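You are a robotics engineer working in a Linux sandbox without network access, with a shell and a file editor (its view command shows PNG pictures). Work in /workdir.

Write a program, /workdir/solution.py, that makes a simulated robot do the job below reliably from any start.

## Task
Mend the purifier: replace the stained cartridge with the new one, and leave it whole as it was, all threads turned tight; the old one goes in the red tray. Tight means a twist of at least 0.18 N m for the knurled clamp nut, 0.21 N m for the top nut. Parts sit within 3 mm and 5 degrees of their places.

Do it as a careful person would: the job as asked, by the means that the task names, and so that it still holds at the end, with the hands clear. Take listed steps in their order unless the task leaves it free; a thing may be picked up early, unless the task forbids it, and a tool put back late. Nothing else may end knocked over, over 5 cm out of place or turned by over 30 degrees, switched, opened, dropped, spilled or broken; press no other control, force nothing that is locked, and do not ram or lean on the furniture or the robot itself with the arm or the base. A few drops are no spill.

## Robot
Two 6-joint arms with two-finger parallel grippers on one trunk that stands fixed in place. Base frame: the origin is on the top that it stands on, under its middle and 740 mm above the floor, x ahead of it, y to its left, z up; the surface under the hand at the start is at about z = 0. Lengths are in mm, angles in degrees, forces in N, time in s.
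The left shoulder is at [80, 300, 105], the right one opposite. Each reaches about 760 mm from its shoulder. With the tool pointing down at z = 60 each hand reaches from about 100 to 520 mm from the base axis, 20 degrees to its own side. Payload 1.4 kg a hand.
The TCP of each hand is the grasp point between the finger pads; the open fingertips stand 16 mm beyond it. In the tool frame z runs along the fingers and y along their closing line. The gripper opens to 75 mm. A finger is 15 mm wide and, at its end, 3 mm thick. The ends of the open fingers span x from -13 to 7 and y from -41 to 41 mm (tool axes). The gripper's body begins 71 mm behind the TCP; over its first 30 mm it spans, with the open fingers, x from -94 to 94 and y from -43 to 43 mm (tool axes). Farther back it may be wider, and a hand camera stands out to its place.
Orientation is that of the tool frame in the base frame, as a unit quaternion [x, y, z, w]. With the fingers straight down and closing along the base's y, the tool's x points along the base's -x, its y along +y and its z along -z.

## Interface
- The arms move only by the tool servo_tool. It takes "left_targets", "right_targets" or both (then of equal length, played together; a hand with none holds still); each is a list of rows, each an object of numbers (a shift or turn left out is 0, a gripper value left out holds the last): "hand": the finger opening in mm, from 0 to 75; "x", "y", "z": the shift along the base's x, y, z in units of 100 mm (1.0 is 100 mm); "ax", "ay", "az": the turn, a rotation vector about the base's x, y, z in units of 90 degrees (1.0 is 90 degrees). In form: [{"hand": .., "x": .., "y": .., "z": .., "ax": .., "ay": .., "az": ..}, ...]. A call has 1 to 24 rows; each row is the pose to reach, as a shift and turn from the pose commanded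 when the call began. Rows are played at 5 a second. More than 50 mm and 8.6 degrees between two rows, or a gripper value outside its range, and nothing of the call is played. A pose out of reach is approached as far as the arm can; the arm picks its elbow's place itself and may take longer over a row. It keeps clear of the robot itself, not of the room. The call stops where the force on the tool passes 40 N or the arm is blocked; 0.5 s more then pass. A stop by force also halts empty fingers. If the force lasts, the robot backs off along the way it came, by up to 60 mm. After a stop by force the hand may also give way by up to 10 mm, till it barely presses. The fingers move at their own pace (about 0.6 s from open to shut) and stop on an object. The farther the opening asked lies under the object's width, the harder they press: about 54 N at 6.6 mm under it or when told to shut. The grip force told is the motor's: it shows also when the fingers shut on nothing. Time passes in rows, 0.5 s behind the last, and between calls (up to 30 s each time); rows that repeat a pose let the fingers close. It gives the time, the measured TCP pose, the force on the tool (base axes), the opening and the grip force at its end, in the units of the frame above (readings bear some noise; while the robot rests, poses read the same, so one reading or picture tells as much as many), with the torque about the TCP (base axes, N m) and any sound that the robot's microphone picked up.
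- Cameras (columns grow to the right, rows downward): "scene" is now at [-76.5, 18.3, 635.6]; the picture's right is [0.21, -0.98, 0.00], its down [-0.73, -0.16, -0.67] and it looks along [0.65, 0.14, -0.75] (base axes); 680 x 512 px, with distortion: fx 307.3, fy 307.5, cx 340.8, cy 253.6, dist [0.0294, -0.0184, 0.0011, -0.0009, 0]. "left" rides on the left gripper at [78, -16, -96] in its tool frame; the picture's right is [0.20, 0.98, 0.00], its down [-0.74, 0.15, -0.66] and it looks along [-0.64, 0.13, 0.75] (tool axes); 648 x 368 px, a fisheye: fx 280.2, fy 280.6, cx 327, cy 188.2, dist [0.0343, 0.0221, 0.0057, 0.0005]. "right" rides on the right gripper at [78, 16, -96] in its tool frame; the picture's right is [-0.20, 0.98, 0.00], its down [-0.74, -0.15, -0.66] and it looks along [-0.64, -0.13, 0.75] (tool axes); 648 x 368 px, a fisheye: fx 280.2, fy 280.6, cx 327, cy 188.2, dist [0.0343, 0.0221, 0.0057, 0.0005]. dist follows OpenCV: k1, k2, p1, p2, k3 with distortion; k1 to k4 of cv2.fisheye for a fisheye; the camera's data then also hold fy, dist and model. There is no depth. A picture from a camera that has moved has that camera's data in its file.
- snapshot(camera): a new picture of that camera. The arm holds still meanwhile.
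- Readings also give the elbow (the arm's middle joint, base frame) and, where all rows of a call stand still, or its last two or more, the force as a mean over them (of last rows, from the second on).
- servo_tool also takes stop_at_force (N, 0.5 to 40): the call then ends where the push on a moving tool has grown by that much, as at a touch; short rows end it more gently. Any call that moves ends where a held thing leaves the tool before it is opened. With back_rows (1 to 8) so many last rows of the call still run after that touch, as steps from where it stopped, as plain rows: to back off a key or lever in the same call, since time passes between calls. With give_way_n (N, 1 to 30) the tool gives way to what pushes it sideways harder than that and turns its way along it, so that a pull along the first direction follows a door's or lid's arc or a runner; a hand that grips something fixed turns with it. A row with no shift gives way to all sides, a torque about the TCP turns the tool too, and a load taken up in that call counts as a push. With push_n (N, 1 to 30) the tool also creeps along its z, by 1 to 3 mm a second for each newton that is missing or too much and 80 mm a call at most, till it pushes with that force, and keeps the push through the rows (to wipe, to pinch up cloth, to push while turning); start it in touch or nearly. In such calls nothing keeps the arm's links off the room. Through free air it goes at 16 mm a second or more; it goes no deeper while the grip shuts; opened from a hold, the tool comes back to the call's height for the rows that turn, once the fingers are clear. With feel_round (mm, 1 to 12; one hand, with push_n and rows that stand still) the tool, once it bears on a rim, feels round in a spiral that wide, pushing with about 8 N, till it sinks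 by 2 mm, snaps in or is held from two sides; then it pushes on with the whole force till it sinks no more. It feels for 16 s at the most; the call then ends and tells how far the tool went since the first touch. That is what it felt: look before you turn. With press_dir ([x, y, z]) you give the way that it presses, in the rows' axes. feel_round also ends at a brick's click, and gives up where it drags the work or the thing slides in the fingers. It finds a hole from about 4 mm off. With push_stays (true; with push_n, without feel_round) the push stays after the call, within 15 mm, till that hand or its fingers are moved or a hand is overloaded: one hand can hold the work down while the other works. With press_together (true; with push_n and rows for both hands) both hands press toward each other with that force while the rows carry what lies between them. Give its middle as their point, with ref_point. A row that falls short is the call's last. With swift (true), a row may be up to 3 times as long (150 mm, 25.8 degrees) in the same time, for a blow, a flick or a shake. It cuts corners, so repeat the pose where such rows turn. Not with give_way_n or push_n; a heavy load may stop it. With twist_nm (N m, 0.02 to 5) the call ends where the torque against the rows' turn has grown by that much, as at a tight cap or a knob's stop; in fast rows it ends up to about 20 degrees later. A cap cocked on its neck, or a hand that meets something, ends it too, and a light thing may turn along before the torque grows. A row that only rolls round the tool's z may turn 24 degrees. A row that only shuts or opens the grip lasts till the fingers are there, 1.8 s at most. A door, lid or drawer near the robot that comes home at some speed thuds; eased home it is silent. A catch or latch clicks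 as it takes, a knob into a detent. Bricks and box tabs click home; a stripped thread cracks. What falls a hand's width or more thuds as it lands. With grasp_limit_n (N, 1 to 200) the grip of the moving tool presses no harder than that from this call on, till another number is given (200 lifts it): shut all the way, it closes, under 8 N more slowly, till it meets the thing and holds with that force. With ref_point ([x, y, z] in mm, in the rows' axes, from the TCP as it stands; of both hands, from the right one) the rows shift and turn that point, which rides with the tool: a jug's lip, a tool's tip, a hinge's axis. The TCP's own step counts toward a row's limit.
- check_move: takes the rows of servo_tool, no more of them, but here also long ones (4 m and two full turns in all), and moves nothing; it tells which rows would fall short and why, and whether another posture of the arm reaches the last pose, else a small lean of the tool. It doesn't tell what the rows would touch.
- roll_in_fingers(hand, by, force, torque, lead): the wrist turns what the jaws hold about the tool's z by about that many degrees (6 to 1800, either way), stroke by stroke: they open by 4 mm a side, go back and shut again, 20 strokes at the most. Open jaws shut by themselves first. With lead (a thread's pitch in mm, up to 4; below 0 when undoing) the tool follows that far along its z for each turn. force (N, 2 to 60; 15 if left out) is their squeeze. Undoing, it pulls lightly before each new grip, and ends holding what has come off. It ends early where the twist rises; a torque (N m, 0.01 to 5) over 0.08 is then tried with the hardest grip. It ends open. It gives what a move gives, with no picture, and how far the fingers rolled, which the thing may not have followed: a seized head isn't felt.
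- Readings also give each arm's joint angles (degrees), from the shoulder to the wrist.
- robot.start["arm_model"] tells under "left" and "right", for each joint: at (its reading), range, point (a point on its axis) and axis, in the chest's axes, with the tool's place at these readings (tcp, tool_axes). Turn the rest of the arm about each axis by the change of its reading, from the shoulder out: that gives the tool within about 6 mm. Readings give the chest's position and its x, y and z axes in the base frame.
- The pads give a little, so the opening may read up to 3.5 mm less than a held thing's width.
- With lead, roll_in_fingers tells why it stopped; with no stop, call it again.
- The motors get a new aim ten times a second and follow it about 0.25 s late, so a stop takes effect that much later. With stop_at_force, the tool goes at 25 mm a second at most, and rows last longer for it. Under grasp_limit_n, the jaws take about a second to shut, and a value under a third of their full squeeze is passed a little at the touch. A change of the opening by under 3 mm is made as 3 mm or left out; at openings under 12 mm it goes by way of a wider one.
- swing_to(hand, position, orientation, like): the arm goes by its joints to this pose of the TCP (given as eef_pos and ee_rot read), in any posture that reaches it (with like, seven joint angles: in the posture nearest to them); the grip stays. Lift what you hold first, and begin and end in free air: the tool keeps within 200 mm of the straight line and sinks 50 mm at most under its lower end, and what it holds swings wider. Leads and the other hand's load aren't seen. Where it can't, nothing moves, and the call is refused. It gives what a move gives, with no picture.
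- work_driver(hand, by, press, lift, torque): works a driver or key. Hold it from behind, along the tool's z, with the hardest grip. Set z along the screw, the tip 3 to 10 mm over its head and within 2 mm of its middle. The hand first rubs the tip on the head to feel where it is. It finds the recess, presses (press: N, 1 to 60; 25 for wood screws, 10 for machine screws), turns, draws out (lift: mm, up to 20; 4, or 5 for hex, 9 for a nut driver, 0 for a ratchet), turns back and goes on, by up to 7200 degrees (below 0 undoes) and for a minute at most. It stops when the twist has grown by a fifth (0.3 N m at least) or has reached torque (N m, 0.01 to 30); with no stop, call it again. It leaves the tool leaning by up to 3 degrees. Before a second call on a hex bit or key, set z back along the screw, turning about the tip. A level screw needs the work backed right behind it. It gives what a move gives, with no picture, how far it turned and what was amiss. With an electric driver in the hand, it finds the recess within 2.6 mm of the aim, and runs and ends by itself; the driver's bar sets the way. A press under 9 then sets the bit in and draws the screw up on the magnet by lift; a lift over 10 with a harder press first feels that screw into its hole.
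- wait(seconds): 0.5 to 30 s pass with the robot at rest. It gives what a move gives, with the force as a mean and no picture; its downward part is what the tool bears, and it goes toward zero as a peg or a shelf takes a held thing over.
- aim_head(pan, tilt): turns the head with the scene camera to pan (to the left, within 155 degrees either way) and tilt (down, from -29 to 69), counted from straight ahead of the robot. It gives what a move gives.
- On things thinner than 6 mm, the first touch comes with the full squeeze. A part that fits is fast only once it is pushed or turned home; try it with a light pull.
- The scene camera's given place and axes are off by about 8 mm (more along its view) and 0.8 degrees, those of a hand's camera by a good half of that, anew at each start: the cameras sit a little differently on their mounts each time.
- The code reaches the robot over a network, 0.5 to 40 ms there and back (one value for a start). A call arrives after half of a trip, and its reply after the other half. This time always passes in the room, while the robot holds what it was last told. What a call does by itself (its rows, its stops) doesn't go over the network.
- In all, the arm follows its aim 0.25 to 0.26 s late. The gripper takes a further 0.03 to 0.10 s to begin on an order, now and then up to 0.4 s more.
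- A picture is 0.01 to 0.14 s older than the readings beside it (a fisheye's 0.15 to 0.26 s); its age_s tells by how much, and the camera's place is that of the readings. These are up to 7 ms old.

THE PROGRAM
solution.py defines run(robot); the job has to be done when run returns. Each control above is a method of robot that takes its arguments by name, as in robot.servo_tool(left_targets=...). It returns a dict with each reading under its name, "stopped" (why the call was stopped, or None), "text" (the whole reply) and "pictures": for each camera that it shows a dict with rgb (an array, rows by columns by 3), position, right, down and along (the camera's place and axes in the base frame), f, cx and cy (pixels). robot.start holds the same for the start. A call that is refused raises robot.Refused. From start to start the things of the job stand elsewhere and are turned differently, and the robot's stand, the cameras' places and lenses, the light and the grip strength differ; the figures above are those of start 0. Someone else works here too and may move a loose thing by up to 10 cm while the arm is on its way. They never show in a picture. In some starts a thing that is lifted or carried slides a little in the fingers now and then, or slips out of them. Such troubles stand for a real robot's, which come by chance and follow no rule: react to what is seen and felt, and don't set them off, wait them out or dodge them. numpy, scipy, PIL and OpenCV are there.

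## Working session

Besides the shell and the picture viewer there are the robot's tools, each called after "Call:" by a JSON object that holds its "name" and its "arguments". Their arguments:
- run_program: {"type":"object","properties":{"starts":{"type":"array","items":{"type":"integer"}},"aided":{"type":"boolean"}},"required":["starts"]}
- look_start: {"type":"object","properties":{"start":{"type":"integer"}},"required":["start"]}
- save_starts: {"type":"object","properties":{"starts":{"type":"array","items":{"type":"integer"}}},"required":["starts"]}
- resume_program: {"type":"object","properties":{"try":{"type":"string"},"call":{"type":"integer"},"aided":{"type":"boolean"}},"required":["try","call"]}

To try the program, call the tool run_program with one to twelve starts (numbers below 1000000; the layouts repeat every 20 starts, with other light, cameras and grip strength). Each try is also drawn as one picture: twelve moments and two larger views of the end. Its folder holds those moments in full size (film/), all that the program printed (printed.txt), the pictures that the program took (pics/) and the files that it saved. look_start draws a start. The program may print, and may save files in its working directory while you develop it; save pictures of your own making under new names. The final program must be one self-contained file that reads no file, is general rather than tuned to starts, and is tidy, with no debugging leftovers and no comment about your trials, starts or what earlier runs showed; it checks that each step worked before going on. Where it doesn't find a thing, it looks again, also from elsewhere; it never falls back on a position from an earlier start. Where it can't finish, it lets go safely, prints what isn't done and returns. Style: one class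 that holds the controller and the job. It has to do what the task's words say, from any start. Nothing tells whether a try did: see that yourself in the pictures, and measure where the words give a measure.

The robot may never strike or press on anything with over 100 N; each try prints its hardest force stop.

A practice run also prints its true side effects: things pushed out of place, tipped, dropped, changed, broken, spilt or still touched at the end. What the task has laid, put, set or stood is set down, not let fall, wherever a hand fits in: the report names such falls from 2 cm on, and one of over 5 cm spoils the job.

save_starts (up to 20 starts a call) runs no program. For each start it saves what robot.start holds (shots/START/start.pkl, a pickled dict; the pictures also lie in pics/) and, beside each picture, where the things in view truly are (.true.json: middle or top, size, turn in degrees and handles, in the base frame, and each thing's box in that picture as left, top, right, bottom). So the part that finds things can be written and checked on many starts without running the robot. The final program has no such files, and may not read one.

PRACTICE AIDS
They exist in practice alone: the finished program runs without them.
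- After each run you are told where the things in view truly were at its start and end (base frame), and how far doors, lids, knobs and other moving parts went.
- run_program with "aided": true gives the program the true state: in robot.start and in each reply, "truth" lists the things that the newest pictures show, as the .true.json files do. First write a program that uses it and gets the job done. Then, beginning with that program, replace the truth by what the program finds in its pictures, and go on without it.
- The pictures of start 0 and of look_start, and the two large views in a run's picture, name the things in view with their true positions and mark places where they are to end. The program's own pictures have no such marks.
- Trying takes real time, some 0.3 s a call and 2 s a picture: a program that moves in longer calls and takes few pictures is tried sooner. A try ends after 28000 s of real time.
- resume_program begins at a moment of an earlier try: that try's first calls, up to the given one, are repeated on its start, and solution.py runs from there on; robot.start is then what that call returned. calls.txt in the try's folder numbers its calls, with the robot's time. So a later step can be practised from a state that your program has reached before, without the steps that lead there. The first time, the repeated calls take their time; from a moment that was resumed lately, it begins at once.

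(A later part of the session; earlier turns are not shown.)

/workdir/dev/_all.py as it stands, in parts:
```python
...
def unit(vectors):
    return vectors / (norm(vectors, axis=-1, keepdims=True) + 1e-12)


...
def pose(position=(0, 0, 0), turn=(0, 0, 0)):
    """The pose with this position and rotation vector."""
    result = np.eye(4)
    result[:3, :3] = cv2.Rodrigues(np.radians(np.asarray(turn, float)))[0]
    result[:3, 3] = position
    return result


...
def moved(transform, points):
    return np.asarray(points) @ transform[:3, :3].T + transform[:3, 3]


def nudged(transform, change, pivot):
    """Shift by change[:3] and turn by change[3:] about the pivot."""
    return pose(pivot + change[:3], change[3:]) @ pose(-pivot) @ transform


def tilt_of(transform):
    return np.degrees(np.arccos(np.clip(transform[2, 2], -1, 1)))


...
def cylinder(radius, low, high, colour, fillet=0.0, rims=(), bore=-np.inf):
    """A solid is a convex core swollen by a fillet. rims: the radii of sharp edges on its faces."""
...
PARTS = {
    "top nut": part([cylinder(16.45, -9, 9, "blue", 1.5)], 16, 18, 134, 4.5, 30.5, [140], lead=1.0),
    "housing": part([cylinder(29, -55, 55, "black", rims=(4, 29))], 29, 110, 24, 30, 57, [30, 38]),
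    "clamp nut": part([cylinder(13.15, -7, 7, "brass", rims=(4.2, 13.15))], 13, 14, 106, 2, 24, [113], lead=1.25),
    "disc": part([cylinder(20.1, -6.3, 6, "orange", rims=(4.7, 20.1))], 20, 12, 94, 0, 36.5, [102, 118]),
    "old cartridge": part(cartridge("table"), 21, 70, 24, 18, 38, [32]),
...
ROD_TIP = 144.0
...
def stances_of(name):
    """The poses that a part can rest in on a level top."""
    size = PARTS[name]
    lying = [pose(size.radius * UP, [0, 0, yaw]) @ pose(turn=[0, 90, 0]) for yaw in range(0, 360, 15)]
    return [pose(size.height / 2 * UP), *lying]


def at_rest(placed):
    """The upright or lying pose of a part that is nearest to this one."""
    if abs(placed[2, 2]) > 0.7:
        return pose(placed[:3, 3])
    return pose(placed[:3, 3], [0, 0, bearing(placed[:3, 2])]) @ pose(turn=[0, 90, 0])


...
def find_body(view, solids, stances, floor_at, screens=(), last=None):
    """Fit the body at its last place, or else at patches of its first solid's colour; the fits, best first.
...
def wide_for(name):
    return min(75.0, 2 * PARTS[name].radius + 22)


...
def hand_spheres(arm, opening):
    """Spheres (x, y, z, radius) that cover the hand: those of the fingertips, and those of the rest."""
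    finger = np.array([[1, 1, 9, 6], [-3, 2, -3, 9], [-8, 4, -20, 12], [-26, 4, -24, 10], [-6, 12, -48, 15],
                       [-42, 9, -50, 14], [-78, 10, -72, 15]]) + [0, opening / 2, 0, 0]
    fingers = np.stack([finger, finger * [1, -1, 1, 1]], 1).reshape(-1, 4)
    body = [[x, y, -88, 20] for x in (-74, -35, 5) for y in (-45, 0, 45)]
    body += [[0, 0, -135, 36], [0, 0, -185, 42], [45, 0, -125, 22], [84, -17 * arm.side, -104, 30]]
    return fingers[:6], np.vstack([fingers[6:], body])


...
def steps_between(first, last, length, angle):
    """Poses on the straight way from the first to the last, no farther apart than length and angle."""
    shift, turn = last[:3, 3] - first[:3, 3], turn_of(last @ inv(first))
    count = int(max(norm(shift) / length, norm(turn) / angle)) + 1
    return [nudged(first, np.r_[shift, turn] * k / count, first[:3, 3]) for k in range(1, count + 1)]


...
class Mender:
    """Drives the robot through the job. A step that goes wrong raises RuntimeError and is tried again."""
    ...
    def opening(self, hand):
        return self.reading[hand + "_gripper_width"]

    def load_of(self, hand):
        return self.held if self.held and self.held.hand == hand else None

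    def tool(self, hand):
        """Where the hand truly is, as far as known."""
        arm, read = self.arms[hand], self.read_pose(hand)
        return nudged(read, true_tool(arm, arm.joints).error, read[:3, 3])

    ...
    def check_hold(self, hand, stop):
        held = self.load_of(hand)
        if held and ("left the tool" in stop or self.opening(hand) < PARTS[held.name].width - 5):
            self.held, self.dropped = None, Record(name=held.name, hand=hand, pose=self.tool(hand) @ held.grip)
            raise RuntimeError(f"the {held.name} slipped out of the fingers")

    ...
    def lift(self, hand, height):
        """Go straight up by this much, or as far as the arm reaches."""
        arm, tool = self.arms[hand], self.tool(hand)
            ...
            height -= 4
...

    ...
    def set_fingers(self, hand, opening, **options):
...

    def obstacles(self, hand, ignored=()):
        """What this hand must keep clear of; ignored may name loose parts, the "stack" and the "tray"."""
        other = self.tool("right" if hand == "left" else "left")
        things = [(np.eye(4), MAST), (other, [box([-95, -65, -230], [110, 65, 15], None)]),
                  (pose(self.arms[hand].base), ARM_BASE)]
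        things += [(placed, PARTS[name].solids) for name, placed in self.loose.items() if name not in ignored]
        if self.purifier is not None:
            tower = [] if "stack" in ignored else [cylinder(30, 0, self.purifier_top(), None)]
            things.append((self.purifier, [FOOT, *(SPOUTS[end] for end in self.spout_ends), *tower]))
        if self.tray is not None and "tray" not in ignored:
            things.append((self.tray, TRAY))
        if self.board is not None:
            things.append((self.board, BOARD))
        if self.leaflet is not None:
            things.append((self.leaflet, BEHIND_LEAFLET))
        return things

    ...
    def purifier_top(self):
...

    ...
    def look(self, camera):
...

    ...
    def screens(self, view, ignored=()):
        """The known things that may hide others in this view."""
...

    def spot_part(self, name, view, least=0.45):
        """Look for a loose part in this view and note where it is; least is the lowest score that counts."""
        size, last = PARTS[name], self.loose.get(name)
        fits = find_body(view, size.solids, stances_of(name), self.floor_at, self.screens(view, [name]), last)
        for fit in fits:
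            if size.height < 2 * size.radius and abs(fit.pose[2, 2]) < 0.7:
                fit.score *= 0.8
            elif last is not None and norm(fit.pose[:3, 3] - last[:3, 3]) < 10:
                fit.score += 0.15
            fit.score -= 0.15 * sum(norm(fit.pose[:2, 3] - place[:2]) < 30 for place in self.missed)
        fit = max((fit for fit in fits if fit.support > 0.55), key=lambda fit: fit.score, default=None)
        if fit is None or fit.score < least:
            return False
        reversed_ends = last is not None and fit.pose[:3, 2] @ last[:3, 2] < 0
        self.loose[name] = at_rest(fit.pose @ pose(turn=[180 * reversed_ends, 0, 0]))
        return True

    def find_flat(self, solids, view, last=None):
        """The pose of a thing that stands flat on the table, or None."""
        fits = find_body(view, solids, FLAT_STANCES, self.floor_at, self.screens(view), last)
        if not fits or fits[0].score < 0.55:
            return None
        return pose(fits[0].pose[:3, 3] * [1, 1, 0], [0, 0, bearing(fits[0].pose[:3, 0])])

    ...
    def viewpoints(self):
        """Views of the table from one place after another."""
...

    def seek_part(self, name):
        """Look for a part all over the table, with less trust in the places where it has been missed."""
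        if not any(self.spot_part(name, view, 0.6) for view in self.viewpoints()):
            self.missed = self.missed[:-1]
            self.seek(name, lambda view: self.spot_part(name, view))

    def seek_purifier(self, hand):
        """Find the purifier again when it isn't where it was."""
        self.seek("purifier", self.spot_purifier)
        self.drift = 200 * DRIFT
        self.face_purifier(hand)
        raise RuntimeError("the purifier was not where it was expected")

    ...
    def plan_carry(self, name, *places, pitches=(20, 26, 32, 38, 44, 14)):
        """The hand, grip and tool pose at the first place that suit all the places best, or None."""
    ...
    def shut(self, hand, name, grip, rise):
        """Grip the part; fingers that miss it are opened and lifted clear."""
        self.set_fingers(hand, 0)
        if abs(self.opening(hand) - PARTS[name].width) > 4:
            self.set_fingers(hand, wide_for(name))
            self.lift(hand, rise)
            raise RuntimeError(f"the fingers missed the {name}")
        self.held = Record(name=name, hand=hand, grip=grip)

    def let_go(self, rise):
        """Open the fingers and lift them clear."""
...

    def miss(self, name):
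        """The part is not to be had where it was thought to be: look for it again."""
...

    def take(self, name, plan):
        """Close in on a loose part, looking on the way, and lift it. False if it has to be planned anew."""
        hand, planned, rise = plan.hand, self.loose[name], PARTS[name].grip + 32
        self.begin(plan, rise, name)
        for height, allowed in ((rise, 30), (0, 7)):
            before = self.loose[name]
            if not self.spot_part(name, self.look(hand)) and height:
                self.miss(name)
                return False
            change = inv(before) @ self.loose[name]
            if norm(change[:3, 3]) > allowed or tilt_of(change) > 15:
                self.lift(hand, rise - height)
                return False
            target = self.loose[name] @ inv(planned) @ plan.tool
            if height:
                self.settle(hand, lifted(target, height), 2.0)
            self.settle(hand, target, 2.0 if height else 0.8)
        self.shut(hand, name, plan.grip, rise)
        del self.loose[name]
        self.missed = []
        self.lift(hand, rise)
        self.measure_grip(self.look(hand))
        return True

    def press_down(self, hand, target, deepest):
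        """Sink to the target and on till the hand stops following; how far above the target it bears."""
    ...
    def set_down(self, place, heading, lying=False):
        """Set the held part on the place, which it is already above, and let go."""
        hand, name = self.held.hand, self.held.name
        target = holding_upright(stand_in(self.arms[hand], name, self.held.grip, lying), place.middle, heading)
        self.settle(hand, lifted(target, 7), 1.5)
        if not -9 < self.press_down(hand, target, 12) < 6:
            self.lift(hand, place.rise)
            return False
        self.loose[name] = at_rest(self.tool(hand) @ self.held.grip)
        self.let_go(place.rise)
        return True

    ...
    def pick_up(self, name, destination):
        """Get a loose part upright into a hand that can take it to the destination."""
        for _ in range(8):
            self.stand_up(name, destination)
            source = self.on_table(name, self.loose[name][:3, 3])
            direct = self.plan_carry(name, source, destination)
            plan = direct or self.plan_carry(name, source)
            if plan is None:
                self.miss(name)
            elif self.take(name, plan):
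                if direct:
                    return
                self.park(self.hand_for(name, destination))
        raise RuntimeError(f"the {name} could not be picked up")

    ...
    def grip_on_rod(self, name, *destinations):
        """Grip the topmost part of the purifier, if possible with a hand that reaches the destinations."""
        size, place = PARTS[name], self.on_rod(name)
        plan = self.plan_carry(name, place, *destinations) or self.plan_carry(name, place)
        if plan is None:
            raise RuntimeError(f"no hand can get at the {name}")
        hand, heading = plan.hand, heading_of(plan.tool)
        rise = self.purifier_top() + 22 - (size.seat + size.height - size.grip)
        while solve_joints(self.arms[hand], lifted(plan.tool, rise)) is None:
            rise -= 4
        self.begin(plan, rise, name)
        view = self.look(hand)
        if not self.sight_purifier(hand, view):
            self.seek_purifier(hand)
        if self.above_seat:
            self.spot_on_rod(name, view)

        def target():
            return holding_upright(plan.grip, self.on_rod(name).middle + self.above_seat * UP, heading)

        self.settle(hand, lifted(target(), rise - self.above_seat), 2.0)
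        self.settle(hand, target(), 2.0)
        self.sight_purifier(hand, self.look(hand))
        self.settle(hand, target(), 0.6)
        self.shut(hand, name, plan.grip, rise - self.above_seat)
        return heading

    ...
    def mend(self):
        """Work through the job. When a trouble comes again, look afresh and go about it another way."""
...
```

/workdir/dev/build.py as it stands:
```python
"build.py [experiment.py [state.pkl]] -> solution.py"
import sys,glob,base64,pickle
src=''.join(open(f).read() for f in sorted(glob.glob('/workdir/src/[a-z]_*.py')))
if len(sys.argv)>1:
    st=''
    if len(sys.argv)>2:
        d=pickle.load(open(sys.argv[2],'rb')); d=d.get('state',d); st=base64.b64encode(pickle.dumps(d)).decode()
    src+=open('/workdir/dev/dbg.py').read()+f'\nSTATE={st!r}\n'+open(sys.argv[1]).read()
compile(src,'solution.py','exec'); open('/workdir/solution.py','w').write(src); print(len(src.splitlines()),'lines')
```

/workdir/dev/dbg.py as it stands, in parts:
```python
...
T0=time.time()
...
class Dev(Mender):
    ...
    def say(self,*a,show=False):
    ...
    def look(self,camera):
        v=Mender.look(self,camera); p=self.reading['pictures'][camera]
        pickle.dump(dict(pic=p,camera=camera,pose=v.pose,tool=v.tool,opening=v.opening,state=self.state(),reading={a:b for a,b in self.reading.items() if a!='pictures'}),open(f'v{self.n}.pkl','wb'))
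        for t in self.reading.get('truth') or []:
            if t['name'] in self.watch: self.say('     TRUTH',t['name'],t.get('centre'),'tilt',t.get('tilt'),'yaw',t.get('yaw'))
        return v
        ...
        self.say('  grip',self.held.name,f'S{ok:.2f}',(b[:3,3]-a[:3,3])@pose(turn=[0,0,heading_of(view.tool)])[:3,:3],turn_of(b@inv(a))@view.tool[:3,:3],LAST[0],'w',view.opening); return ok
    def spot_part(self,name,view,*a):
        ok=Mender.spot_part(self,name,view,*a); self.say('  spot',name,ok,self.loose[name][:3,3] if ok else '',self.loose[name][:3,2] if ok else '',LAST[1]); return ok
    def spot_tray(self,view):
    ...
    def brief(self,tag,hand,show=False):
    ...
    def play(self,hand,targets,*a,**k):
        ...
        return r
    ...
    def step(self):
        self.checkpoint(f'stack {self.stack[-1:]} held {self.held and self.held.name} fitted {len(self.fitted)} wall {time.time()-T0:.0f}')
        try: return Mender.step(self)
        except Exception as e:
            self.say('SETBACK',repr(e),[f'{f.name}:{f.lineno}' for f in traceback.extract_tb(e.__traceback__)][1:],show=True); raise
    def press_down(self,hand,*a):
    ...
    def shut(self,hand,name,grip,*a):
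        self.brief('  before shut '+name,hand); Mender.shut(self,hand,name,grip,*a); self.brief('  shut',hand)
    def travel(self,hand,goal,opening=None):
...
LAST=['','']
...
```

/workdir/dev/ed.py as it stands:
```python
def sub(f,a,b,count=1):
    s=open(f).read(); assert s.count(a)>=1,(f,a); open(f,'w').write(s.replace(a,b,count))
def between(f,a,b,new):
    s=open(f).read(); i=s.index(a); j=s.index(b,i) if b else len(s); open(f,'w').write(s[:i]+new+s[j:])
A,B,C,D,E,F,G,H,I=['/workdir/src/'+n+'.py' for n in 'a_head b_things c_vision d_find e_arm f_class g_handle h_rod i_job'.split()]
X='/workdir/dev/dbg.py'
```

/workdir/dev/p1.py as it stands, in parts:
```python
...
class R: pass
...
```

```bash
cd /workdir/dev; cat > e33.py <<'EOF'
from ed import *
between(F,'    def spot_part','    def find_flat','''    def part_fits(self, name, view):
        """The poses that a loose part may have in this view, each with its score."""
        size, last = PARTS[name], self.loose.get(name)
        fits = find_body(view, size.solids, stances_of(name), self.floor_at, self.screens(view, [name]), last)
        for fit in fits:
            reversed_ends = last is not None and fit.pose[:3, 2] @ last[:3, 2] < 0
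            fit.pose = at_rest(fit.pose @ pose(turn=[180 * reversed_ends, 0, 0]))
            if last is not None and norm(fit.pose[:3, 3] - last[:3, 3]) < 12 and tilt_of(inv(last) @ fit.pose) < 45:
                fit.score += 0.15
            elif size.height < 2 * size.radius and tilt_of(fit.pose) > 45:
                fit.score *= 0.8
        return [fit for fit in fits if fit.support > 0.55 and fit.score > 0.45]

    def spot_part(self, name, view, least=0.0):
        """Look for a loose part in this view and note where it is; least is the lowest score that counts."""
        fits = [fit for fit in self.part_fits(name, view) if fit.score > least]
        if fits:
            self.loose[name] = max(fits, key=lambda fit: fit.score).pose
        return bool(fits)

''')
between(F,'    def seek_part','    def seek_purifier','''    def misses_at(self, placed):
        return sum(norm(placed[:2, 3] - place[:2]) < 30 for place in self.missed)

    def seek_part(self, name):
        """Look for a part all over the table, with less trust in the places where it has been missed."""
        found = []
        for view in self.viewpoints():
            found += [(fit.score - 0.2 * self.misses_at(fit.pose), fit.pose) for fit in self.part_fits(name, view)]
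            if any(score > 0.6 for score, _ in found):
                break
        if not found:
            raise RuntimeError(f"the {name} is nowhere to be seen")
        self.loose[name] = max(found, key=lambda option: option[0])[1]

''')
sub(G,'''        """Grip the part; fingers that miss it are opened and lifted clear."""
        self.set_fingers(hand, 0)
        if abs(self.opening(hand) - PARTS[name].width) > 4:
            self.set_fingers(hand, wide_for(name))
            self.lift(hand, rise)
            raise RuntimeError(f"the fingers missed the {name}")
        self.held = Record(name=name, hand=hand, grip=grip)
''','''        """Grip the part and tell whether it is held; fingers that miss it are opened and lifted clear."""
        self.set_fingers(hand, 0)
        self.held = Record(name=name, hand=hand, grip=grip)
        if abs(self.opening(hand) - PARTS[name].width) > 4:
            self.let_go(rise)
        return self.held is not None
''')
sub(G,'''            if not self.spot_part(name, self.look(hand)) and height:
                self.miss(name)''','''            if not self.spot_part(name, self.look(hand)) and height and not self.misses_at(before):
                self.miss(name)''')
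sub(G,'''        self.shut(hand, name, plan.grip, rise)
        del''','''        if not self.shut(hand, name, plan.grip, rise):
            self.miss(name)
            return False
        del''')
sub(G,'-9 < self.press_down(hand, target, 12) < 6','-9 < self.press_down(hand, target, 12) < 9')
sub(H,'''        self.shut(hand, name, plan.grip, rise - self.above_seat)
''','''        if not self.shut(hand, name, plan.grip, rise - self.above_seat):
            raise RuntimeError(f"the fingers missed the {name}")
''')
sub(X,'''Mender.shut(self,hand,name,grip,*a); self.brief('  shut',hand)''','''r=Mender.shut(self,hand,name,grip,*a); self.brief(f'  shut {r}',hand); return r''')
sub(X,'''    def spot_part(self,name,view,*a):
        ok=Mender.spot_part(self,name,view,*a); self.say('  spot',name,ok,self.loose[name][:3,3] if ok else '',self.loose[name][:3,2] if ok else '',LAST[1]); return ok''',
'''    def part_fits(self,name,view):
        f=Mender.part_fits(self,name,view); b=max(f,key=lambda x:x.score) if f else None; self.say('  spot',name,bool(f),b.pose[:3,3] if f else '',b.pose[:3,2] if f else '',LAST[1][:3]); return f''')
EOF
python e33.py; awk -F'[[ ]' '$2>=1858' ../runs/025_start58/log.txt | grep "TRUTH\|GATE\|SETB\|down top\|RUB" | awk '/TRUTH/{k=$0; sub(/^[^ ]* [^ ]* */,"",k); if(k==last) next; last=k} {print}'| cut -c1-120 | sed -n '1,14p;34,60p'
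```

```text
[1860 t2905]      TRUTH top nut [315.0, 387.0, 44.0] tilt 180 yaw 60.0
[1863 t2912]      TRUTH top nut [279.0, 40.0, 167.0] tilt 179 yaw -9.0
[1867 t2915]      TRUTH top nut [281.0, 37.0, 166.0] tilt 180 yaw -9.0
[1870 t2919]     down top nut [  1.8  -1.1 143.8] F [0.7 0.6 2.7]
[1871 t2920]     down top nut [  1.9  -1.3 143.5] F [-0.2  0.3  2.7]
[1872 t2920]      TRUTH top nut [281.0, 35.0, 153.0] tilt 179 yaw -9.0
[1873 t2923]     RUB top nut [  5.6  -0.3 143.9] F [ 2.1 -0.1  2.8]
[1874 t2924]     down top nut [  5.6  -0.1 143.8] F [1.  0.8 2.6]
[1875 t2927]     RUB top nut [  1.3   1.7 143.6] F [-1.3  0.6  0. ]
[1876 t2928]     down top nut [  1.3   1.6 143.5] F [0.9 1.1 5.5]
[1877 t2932]     RUB top nut [  0.8  -3.2 143.6] F [-2.4  0.1 -0.1]
[1878 t2932]     down top nut [  0.9  -3.3 143.5] F [1.1 0.  6.7]
[1879 t2936]     RUB top nut [  6.7  -0.7 144. ] F [ 1.8 -0.2  1.6]
[1880 t2936]     down top nut [  6.8  -0.8 143.7] F [ 1.  -0.1  4.2]
[1916 t2991]      TRUTH top nut [316.0, 386.0, 43.0] tilt 179 yaw 61.0
[1919 t3000]      TRUTH top nut [322.0, 368.0, 53.0] tilt 102 yaw 24.0
[1927 t3021]      TRUTH top nut [327.0, 362.0, 16.0] tilt 85 yaw 59.0
[1936 t3029]      TRUTH top nut [326.0, 362.0, 50.0] tilt 85 yaw 60.0
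[1938 t3035]      TRUTH top nut [313.0, 385.0, 48.0] tilt 2 yaw 14.0
[1944 t3042]      TRUTH top nut [321.0, 389.0, 9.0] tilt 0 yaw 14.0
[1956 t3052]      TRUTH top nut [320.0, 388.0, 44.0] tilt 0 yaw 14.0
[1959 t3059]      TRUTH top nut [282.0, 36.0, 168.0] tilt 0 yaw -56.0
[1963 t3063]     down top nut [  0.5   0.5 145.3] F [0.3 0.4 1. ]
[1964 t3064]     down top nut [  1.1  -0.3 142.4] F [2.4 0.6 2.8]
[1965 t3065]     down top nut [  1.2  -0.2 142.2] F [-2.4 -0.5  1.7]
[1966 t3065]      TRUTH top nut [283.0, 37.0, 153.0] tilt 0 yaw -56.0
[1967 t3068]     RUB top nut [ -0.4   0.3 139.4] F [4.8 0.9 3. ]
[1968 t3069]     down top nut [ -0.1   0.5 138.6] F [1.3 0.3 7.1]
[1969 t3069]      TRUTH top nut [281.0, 36.0, 149.0] tilt 0 yaw -56.0
[1969 t3069]   GATE top nut 139.8 calls 7 [  0.1  -0.7 138.6]
[2005 t3172]      TRUTH top nut [282.0, 36.0, 143.0] tilt 0 yaw -64.0
```

```bash
cd /workdir/dev; cat > e34.py <<'EOF'
from ed import *
sub(E,'[[1, 1, 9, 6],','[[0, 1, 4, 6],')
sub(F,'''            tower = [] if "stack" in ignored else [cylinder(30, 0, self.purifier_top(), None)]
''','''            radius = max((PARTS[name].radius for name in self.stack), default=0)
            top = max((PARTS[name].seat + PARTS[name].height for name in self.stack), default=30) + self.above_seat
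            tower = [] if "stack" in ignored else [cylinder(radius + 1, 0, top, None), cylinder(6, 0, ROD_TIP, None)]
''')
sub(G,'''plan = direct or self.plan_carry(name, source)''','''plan = direct or self.plan_carry(name, source, pitches=(20, 32, 44, 50, 5, -20, -40))''')
EOF
python e34.py; cat > r5.py <<'EOF'
import random
MOST_SETBACKS=8
class Dev2(Dev):
    """lets go of parts on purpose, to practise finding them"""
    def travel(self,hand,goal,opening=None):
        held=self.load_of(hand)
        if held:
            near=norm(self.tool(hand)[:2,3]-self.purifier[:2,3])<35; key=(held.name,'rod' if near else 'table')
            if key in self.events:
                self.events.remove(key); R=self.rng; T=self.tool(hand); a=R.uniform(0,360)
                way=moved(pose(turn=[0,0,a]),[R.uniform(12,50) if near else R.uniform(0,10),0,R.uniform(5,25)])
                if near: way[:2]=unit(goal[:2,3]-T[:2,3])*norm(way[:2])
                end=nudged(T,np.r_[way,T[:3,1]*R.uniform(-5,35)*(not near)],T[:3,3]); rows=steps_between(T,end,12,8)
                self.held=None; Mender.play(self,hand,[*rows,end],{max(0,len(rows)-2):PARTS[held.name].width+14}); self.held=held
                self.say('INDUCED',key,(self.tool(hand)@held.grip)[:3,3],show=True); self.check_hold(hand,'left the tool')
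        return Dev.travel(self,hand,goal,opening)
def run(robot):
    m=Dev2(robot); m.rng=random.Random(int(abs(robot.start['pictures']['scene']['rgb'].astype(float).sum())))
    names=list(PARTS)
    m.events=[(n,'table') for n in m.rng.sample([n for n in names if n!='old cartridge'],2)]+[(m.rng.choice(['top nut','clamp nut','disc']),'rod')]
    m.say('events',m.events)
    try: m.mend()
    except Exception: m.say(traceback.format_exc()[-700:],show=True)
    m.say('END fitted',len(m.fitted),f'wall {time.time()-T0:.0f}',show=True)
EOF
sed -i "s/self.say('SETBACK',repr(e),\[f'{f.name}:{f.lineno}' for f in traceback.extract_tb(e.__traceback__)\]\[1:\],show=True)/self.say('SETBACK',repr(e),[f'{f.name}:{f.lineno}' for f in traceback.extract_tb(e.__traceback__)][1:],show=not isinstance(e,RuntimeError))/" dbg.py; grep -n SETBACK dbg.py | cut -c1-60; python build.py r5.py; python smoke.py | tail -3 | cut -c1-200; python p1.py | awk '{print $1,$2,$3,$(NF-5),$(NF-4),$(NF-3),$(NF-1)}' | tr '\n' ';'
```

```text
7:MOST_SETBACKS=4
62:            self.say('SETBACK',repr(e),[f'{f.name}:{f.lin
1848 lines
Setback: the left camera doesn't make out the purifier.
Not done: the new cartridge is not fitted; the disc is not fitted; the clamp nut is not fitted; the housing is not fitted; the top nut is not fitted; the old cartridge is not in the red tray.
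[195 t0] END fitted 0 wall 32
0 direct l 3 pitch 20 0.0;1 lying l -54 pitch 50 12.6;2 direct l -5 pitch 20 0.0;3 lying l -245 pitch -52 13.9;4 direct l -28 pitch 26 0.0;5 direct l 22 pitch 20 1.5;6 direct l 50 pitch 20 5.6;7 direct l 13 pitch 20 3.0;8 lying l 21 pitch -52 13.7;9 direct l -9 pitch 20 3.0;10 direct l 24 pitch 20 1.5;11 direct l 42 pitch 20 4.5;12 lying l 78 pitch -52 20.1;13 lying l 51 pitch -52 23.7;14 lying l 21 pitch -52 13.7;15 direct l -32 pitch 20 0.0;16 direct l -26 pitch 20 2.4;17 lying l 18 pitch -52 14.7;18 direct l -24 pitch 20 0.0;19 direct l -19 pitch 20 0.0;
```

```bash
cd /workdir/dev; python - <<'EOF'
from ed import *
sub(X,"if t['name'] in self.watch:","if any(w in t['name'] for w in self.watch):")
sub('/workdir/dev/r5.py',"self.events.remove(key);","self.events.remove(key); self.watch=(held.name,);")
EOF
python build.py r5.py; python smoke.py | tail -1
```

```text
1848 lines
[195 t0] END fitted 0 wall 33
```

Call:
{"name": "run_program", "arguments": {"starts": [60,62,65,66,67,69,71,75], "aided": true}}

```text
start 60: the program ran to its end; ended at 593 s after 362 calls; force stops 0; side effects: none; picture: runs/026_start60/film.png
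truly, at the start (base frame, mm): purifier foot middle [288.0, 121.0, 72.0], turned -60.0 degrees; new cartridge middle [345.0, 313.0, 43.0], turned 16.0 degrees; purifier housing middle [282.0, 131.0, 79.0], turned -60.0 degrees; top nut middle [282.0, 131.0, 143.0], turned -60.0 degrees; scrap top [306.0, -109.0, 4.0], turned -112.0 degrees; spare board middle [310.0, 340.0, 10.0], turned -90.0 degrees; purifier leaflet middle [584.0, 268.0, 133.0], turned -92.0 degrees; red tray middle [306.0, -109.0, 15.0], turned -112.0 degrees
truly, at the end (base frame, mm): purifier foot middle [372.0, 278.0, 72.0], turned 8.0 degrees; new cartridge middle [334.0, 365.0, 43.0], turned 20.0 degrees; pressure disc middle [360.0, 276.0, 100.0], turned 8.0 degrees; purifier housing middle [255.0, 257.0, 42.0], turned -110.0 degrees; knurled clamp nut middle [360.0, 276.0, 113.0], turned 8.0 degrees; top nut middle [244.0, 220.0, 16.0], turned -61.0 degrees; stained cartridge middle [360.0, 276.0, 59.0], turned 8.0 degrees; scrap top [306.0, -109.0, 4.0], turned -112.0 degrees; spare board middle [300.0, 373.0, 10.0], turned -81.0 degrees; red tray middle [306.0, -109.0, 15.0], turned -112.0 degrees; purifier leaflet middle [584.0, 268.0, 133.0], turned -92.0 degrees
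[69 t125] INDUCED ('top nut', 'rod') [250.5  96.5 179.2]
Setback: the top nut slipped out of the fingers.
Setback: the fingers missed the housing.
Setback: the purifier is nowhere to be seen.
Setback: the purifier is nowhere to be seen.
Setback: the purifier is nowhere to be seen.
Setback: the purifier is nowhere to be seen.
Setback: the purifier is nowhere to be seen.
Setback: the purifier is nowhere to be seen.
Not done: the new cartridge is not fitted; the disc is not fitted; the clamp nut is not fitted; the housing is not fitted; the top nut is not fitted; the old cartridge is not in the red tray.
[362 t593] END fitted 0 wall 1461

start 62: the program ran to its end; ended at 3046 s after 1834 calls; force stops 0; side effects: none; picture: runs/026_start62/film.png
truly, at the start (base frame, mm): purifier foot middle [243.0, 77.0, 72.0], turned -132.0 degrees; new cartridge middle [331.0, 277.0, 43.0], turned -117.0 degrees; purifier housing middle [251.0, 86.0, 79.0], turned -132.0 degrees; top nut middle [251.0, 86.0, 143.0], turned -132.0 degrees; scrap top [304.0, -193.0, 4.0], turned -63.0 degrees; spare board middle [310.0, 240.0, 10.0], turned -90.0 degrees; red tray middle [304.0, -193.0, 15.0], turned -63.0 degrees; purifier leaflet middle [603.0, 161.0, 133.0], turned -85.0 degrees
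truly, at the end (base frame, mm): purifier foot middle [243.0, 76.0, 72.0], turned -133.0 degrees; new cartridge middle [252.0, 85.0, 59.0], turned 170.0 degrees; pressure disc middle [251.0, 85.0, 100.0], turned -74.0 degrees; purifier housing middle [225.0, 377.0, 29.0], turned -55.0 degrees; knurled clamp nut middle [251.0, 85.0, 113.0], turned -92.0 degrees; top nut middle [407.0, 32.0, 16.0], turned -156.0 degrees; stained cartridge middle [304.0, -193.0, 39.0], turned 171.0 degrees; scrap top [304.0, -193.0, 4.0], turned -63.0 degrees; spare board middle [310.0, 240.0, 10.0], turned -90.0 degrees; red tray middle [304.0, -193.0, 15.0], turned -63.0 degrees; purifier leaflet middle [603.0, 161.0, 133.0], turned -85.0 degrees
[67 t122] INDUCED ('top nut', 'rod') [267.4 102.  176.5]
Setback: the top nut slipped out of the fingers.
Setback: the top nut is nowhere to be seen.
[410 t652] INDUCED ('housing', 'table') [296.4 414.9 134.4]
Setback: the housing slipped out of the fingers.
Setback: the housing could not be stood up.
Setback: the housing could not be stood up.
Setback: the housing could not be stood up.
Setback: the housing could not be stood up.
Setback: the housing could not be stood up.
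Not done: the housing is not fitted; the top nut is not fitted.
[1834 t3046] END fitted 3 wall 5638

start 65: the program ran to its end; ended at 3206 s after 2097 calls; force stops 0; side effects: none; picture: runs/026_start65/film.png
truly, at the start (base frame, mm): purifier foot middle [347.0, 128.0, 72.0], turned -77.0 degrees; new cartridge middle [296.0, 394.0, 43.0], turned -64.0 degrees; purifier housing middle [344.0, 140.0, 79.0], turned -77.0 degrees; top nut middle [344.0, 140.0, 143.0], turned -77.0 degrees; scrap top [250.0, -129.0, 4.0], turned -73.0 degrees; purifier leaflet middle [555.0, 336.0, 133.0], turned -93.0 degrees; spare board middle [260.0, 390.0, 10.0], turned -90.0 degrees; red tray middle [250.0, -129.0, 15.0], turned -73.0 degrees
truly, at the end (base frame, mm): purifier foot middle [347.0, 128.0, 72.0], turned -77.0 degrees; new cartridge middle [263.0, 266.0, 19.0], turned 85.0 degrees; pressure disc middle [147.0, -115.0, 6.0], turned -112.0 degrees; purifier housing middle [368.0, 294.0, 55.0], turned -47.0 degrees; knurled clamp nut middle [267.0, 17.0, 7.0], turned -49.0 degrees; top nut middle [137.0, 57.0, 9.0], turned 20.0 degrees; stained cartridge middle [250.0, -130.0, 39.0], turned -113.0 degrees; scrap top [250.0, -129.0, 4.0], turned -73.0 degrees; spare board middle [260.0, 390.0, 10.0], turned -90.0 degrees; red tray middle [250.0, -129.0, 15.0], turned -73.0 degrees; purifier leaflet middle [555.0, 336.0, 133.0], turned -93.0 degrees
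[157 t283] INDUCED ('disc', 'rod') [304.5 114.6 183.8]
Setback: the disc slipped out of the fingers.
[192 t328] INDUCED ('new cartridge', 'table') [280.5 390.6 100.8]
Setback: the new cartridge slipped out of the fingers.
Setback: the new cartridge could not be stood up.
Setback: the new cartridge could not be stood up.
Setback: the new cartridge could not be stood up.
Setback: the new cartridge could not be stood up.
Setback: the new cartridge could not be stood up.
Setback: the new cartridge could not be stood up.
Not done: the new cartridge is not fitted; the disc is not fitted; the clamp nut is not fitted; the housing is not fitted; the top nut is not fitted.
[2097 t3206] END fitted 0 wall 5387

start 66: the program ran to its end; ended at 644 s after 398 calls; force stops 0; side effects: none; picture: runs/026_start66/film.png
truly, at the start (base frame, mm): purifier foot middle [196.0, 102.0, 72.0], turned -63.0 degrees; new cartridge middle [233.0, 316.0, 43.0], turned 71.0 degrees; purifier housing middle [191.0, 113.0, 79.0], turned -63.0 degrees; top nut middle [191.0, 113.0, 143.0], turned -63.0 degrees; scrap top [219.0, -164.0, 4.0], turned -113.0 degrees; purifier leaflet middle [488.0, 324.0, 133.0], turned -94.0 degrees; spare board middle [210.0, 340.0, 10.0], turned -90.0 degrees; red tray middle [219.0, -164.0, 15.0], turned -113.0 degrees
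truly, at the end (base frame, mm): purifier foot middle [195.0, 103.0, 72.0], turned -59.0 degrees; new cartridge middle [233.0, 316.0, 43.0], turned 71.0 degrees; pressure disc middle [189.0, 113.0, 100.0], turned -79.0 degrees; purifier housing middle [310.0, 238.0, 55.0], turned -23.0 degrees; top nut middle [122.0, -38.0, 9.0], turned -119.0 degrees; stained cartridge middle [189.0, 113.0, 59.0], turned -59.0 degrees; scrap top [219.0, -164.0, 4.0], turned -113.0 degrees; spare board middle [210.0, 340.0, 10.0], turned -90.0 degrees; red tray middle [219.0, -164.0, 15.0], turned -113.0 degrees; purifier leaflet middle [488.0, 324.0, 133.0], turned -94.0 degrees
[139 t258] INDUCED ('clamp nut', 'rod') [212.9 129.  188.9]
Setback: the clamp nut slipped out of the fingers.
Setback: the left hand can't reach.
Setback: the left hand can't reach.
Setback: the left hand can't reach.
Setback: the left hand can't reach.
Setback: the left hand can't reach.
Setback: the left hand can't reach.
Setback: the left hand can't reach.
Not done: the new cartridge is not fitted; the disc is not fitted; the clamp nut is not fitted; the housing is not fitted; the top nut is not fitted; the old cartridge is not in the red tray.
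[398 t644] END fitted 0 wall 1583

start 67: the program ran to its end; ended at 1018 s after 630 calls; force stops 0; side effects: none; picture: runs/026_start67/film.png
truly, at the start (base frame, mm): purifier foot middle [323.0, -17.0, 72.0], turned -115.0 degrees; new cartridge middle [280.0, 232.0, 43.0], turned 62.0 degrees; purifier housing middle [328.0, -7.0, 79.0], turned -115.0 degrees; top nut middle [328.0, -7.0, 143.0], turned -115.0 degrees; scrap top [246.0, -261.0, 4.0], turned -78.0 degrees; red tray middle [246.0, -261.0, 15.0], turned -78.0 degrees; spare board middle [260.0, 190.0, 10.0], turned -90.0 degrees; purifier leaflet middle [550.0, 27.0, 133.0], turned -83.0 degrees
truly, at the end (base frame, mm): purifier foot middle [325.0, -18.0, 72.0], turned -118.0 degrees; purifier housing middle [332.0, -7.0, 79.0], turned -145.0 degrees; top nut middle [331.0, -7.0, 143.0], turned -114.0 degrees; stained cartridge middle [244.0, -257.0, 39.0], turned 102.0 degrees; scrap top [246.0, -261.0, 4.0], turned -78.0 degrees; red tray middle [246.0, -261.0, 15.0], turned -78.0 degrees; spare board middle [260.0, 190.0, 10.0], turned -90.0 degrees; purifier leaflet middle [550.0, 27.0, 133.0], turned -83.0 degrees
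[77 t131] INDUCED ('top nut', 'rod') [293.4  -0.9 187.4]
Setback: the top nut slipped out of the fingers.
[260 t411] INDUCED ('disc', 'table') [202.9  63.1  51.3]
Setback: the disc slipped out of the fingers.
Setback: the right hand is caught on the rod.
Setback: the right hand is caught on the rod.
[456 t700] INDUCED ('top nut', 'table') [147.5 -34.1  65.7]
Setback: the top nut slipped out of the fingers.
Setback: the top nut doesn't go down the rod.
The purifier is mended.
[630 t1018] END fitted 5 wall 2702

start 69: the program ran to its end; ended at 3309 s after 2084 calls; force stops 0; side effects: none; picture: runs/026_start69/film.png
truly, at the start (base frame, mm): purifier foot middle [156.0, -28.0, 72.0], turned -80.0 degrees; new cartridge middle [240.0, 153.0, 43.0], turned -125.0 degrees; purifier housing middle [154.0, -16.0, 79.0], turned -80.0 degrees; top nut middle [154.0, -16.0, 143.0], turned -80.0 degrees; scrap top [217.0, -327.0, 4.0], turned -99.0 degrees; purifier leaflet middle [494.0, 151.0, 133.0], turned -89.0 degrees; red tray middle [217.0, -327.0, 15.0], turned -99.0 degrees; spare board middle [210.0, 190.0, 10.0], turned -90.0 degrees
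truly, at the end (base frame, mm): purifier foot middle [160.0, -30.0, 72.0], turned -77.0 degrees; new cartridge middle [157.0, -19.0, 59.0], turned 168.0 degrees; pressure disc middle [157.0, -18.0, 100.0], turned -63.0 degrees; purifier housing middle [279.0, 475.0, 55.0], turned 33.0 degrees; knurled clamp nut middle [49.0, 36.0, 12.0], turned -75.0 degrees; top nut middle [392.0, -218.0, 9.0], turned -166.0 degrees; stained cartridge middle [215.0, -328.0, 39.0], turned 158.0 degrees; scrap top [217.0, -327.0, 4.0], turned -99.0 degrees; red tray middle [217.0, -327.0, 15.0], turned -99.0 degrees; spare board middle [210.0, 190.0, 10.0], turned -90.0 degrees; purifier leaflet middle [494.0, 151.0, 133.0], turned -89.0 degrees
[160 t301] INDUCED ('clamp nut', 'rod') [169.2 -35.3 175.8]
Setback: the clamp nut slipped out of the fingers.
[299 t478] INDUCED ('disc', 'table') [295.8  63.2  50. ]
Setback: the disc slipped out of the fingers.
Setback: the clamp nut could not be stood up.
Setback: the clamp nut could not be stood up.
Setback: the clamp nut could not be stood up.
Setback: the clamp nut could not be stood up.
Setback: the clamp nut could not be stood up.
Setback: the clamp nut could not be stood up.
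Not done: the clamp nut is not fitted; the housing is not fitted; the top nut is not fitted.
[2084 t3308] END fitted 2 wall 5985

start 71: the program ran to its end; ended at 900 s after 561 calls; force stops 0; side effects: none; picture: runs/026_start71/film.png
truly, at the start (base frame, mm): purifier foot middle [145.0, 84.0, 72.0], turned -61.0 degrees; new cartridge middle [260.0, 290.0, 43.0], turned -90.0 degrees; purifier housing middle [139.0, 95.0, 79.0], turned -61.0 degrees; top nut middle [139.0, 95.0, 143.0], turned -61.0 degrees; scrap top [260.0, -195.0, 4.0], turned -66.0 degrees; spare board middle [260.0, 290.0, 10.0], turned -90.0 degrees; purifier leaflet middle [556.0, 207.0, 133.0], turned -90.0 degrees; red tray middle [260.0, -195.0, 15.0], turned -66.0 degrees
truly, at the end (base frame, mm): purifier foot middle [147.0, 89.0, 72.0], turned -57.0 degrees; purifier housing middle [141.0, 100.0, 79.0], turned -59.0 degrees; top nut middle [140.0, 99.0, 143.0], turned 48.0 degrees; stained cartridge middle [263.0, -196.0, 39.0], turned 158.0 degrees; scrap top [260.0, -195.0, 4.0], turned -66.0 degrees; spare board middle [262.0, 290.0, 10.0], turned -89.0 degrees; red tray middle [260.0, -195.0, 15.0], turned -66.0 degrees; purifier leaflet middle [556.0, 207.0, 133.0], turned -90.0 degrees
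[78 t131] INDUCED ('top nut', 'rod') [169.4  83.4 185.9]
Setback: the top nut slipped out of the fingers.
[260 t416] INDUCED ('new cartridge', 'table') [256.6 277.9 105.5]
Setback: the new cartridge slipped out of the fingers.
[482 t744] INDUCED ('top nut', 'table') [345.9 153.4  68.7]
Setback: the top nut slipped out of the fingers.
The purifier is mended.
[561 t900] END fitted 5 wall 2404

start 75: the program ran to its end; ended at 408 s after 257 calls; force stops 0; side effects: wf disc is still touched; picture: runs/026_start75/film.png
truly, at the start (base frame, mm): purifier foot middle [286.0, -47.0, 72.0], turned -115.0 degrees; new cartridge middle [286.0, 157.0, 43.0], turned -79.0 degrees; purifier housing middle [292.0, -36.0, 79.0], turned -115.0 degrees; top nut middle [292.0, -36.0, 143.0], turned -115.0 degrees; scrap top [250.0, -278.0, 4.0], turned -104.0 degrees; red tray middle [250.0, -278.0, 15.0], turned -104.0 degrees; spare board middle [260.0, 190.0, 10.0], turned -90.0 degrees; purifier leaflet middle [550.0, 86.0, 133.0], turned -87.0 degrees
truly, at the end (base frame, mm): purifier foot middle [290.0, -51.0, 72.0], turned -111.0 degrees; new cartridge middle [295.0, -40.0, 59.0], turned -119.0 degrees; pressure disc middle [440.0, -90.0, 14.0], turned 116.0 degrees; purifier housing middle [298.0, -488.0, 55.0], turned 156.0 degrees; knurled clamp nut middle [145.0, -4.0, 7.0], turned -10.0 degrees; top nut middle [425.0, -360.0, 9.0], turned -158.0 degrees; stained cartridge middle [249.0, -278.0, 39.0], turned 150.0 degrees; scrap top [250.0, -278.0, 4.0], turned -104.0 degrees; red tray middle [250.0, -278.0, 15.0], turned -104.0 degrees; purifier leaflet middle [560.0, 87.0, 133.0], turned -85.0 degrees; spare board middle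 [260.0, 190.0, 10.0], turned -90.0 degrees
[165 t296] INDUCED ('disc', 'rod') [304.1 -51.1 173.1]
Setback: the disc slipped out of the fingers.
Setback: the left hand can't reach.
[257 t408] SETBACK KeyError('disc') ['step:1698', 'put_on:1631', 'bring_over_rod:1564', 'pick_up:1433', 'stand_up:1415']
[257 t408]  Mender.step(self)
                ~~~~~~~~~~~^^^^^^
  File "solution.py", line 1698, in step
    self.put_on(ORDER[len(self.fitted)])
    ~~~~~~~~~~~^^^^^^^^^^^^^^^^^^^^^^^^^
  File "solution.py", line 1631, in put_on
    heading = self.bring_over_rod(name) if fetched else self.grip_on_rod(name)
              ~~~~~~~~~~~~~~~~~~~^^^^^^
  File "solution.py", line 1564, in bring_over_rod
    self.pick_up(name, place)
    ~~~~~~~~~~~~^^^^^^^^^^^^^
  File "solution.py", line 1433, in pick_up
    self.stand_up(name, destination)
    ~~~~~~~~~~~~~^^^^^^^^^^^^^^^^^^^
  File "solution.py", line 1415, in stand_up
    if tilt_of(self.loose[name]) > 45:
               ~~~~~~~~~~^^^^^^
KeyError: 'disc'

[257 t408] END fitted 1 wall 1174
```

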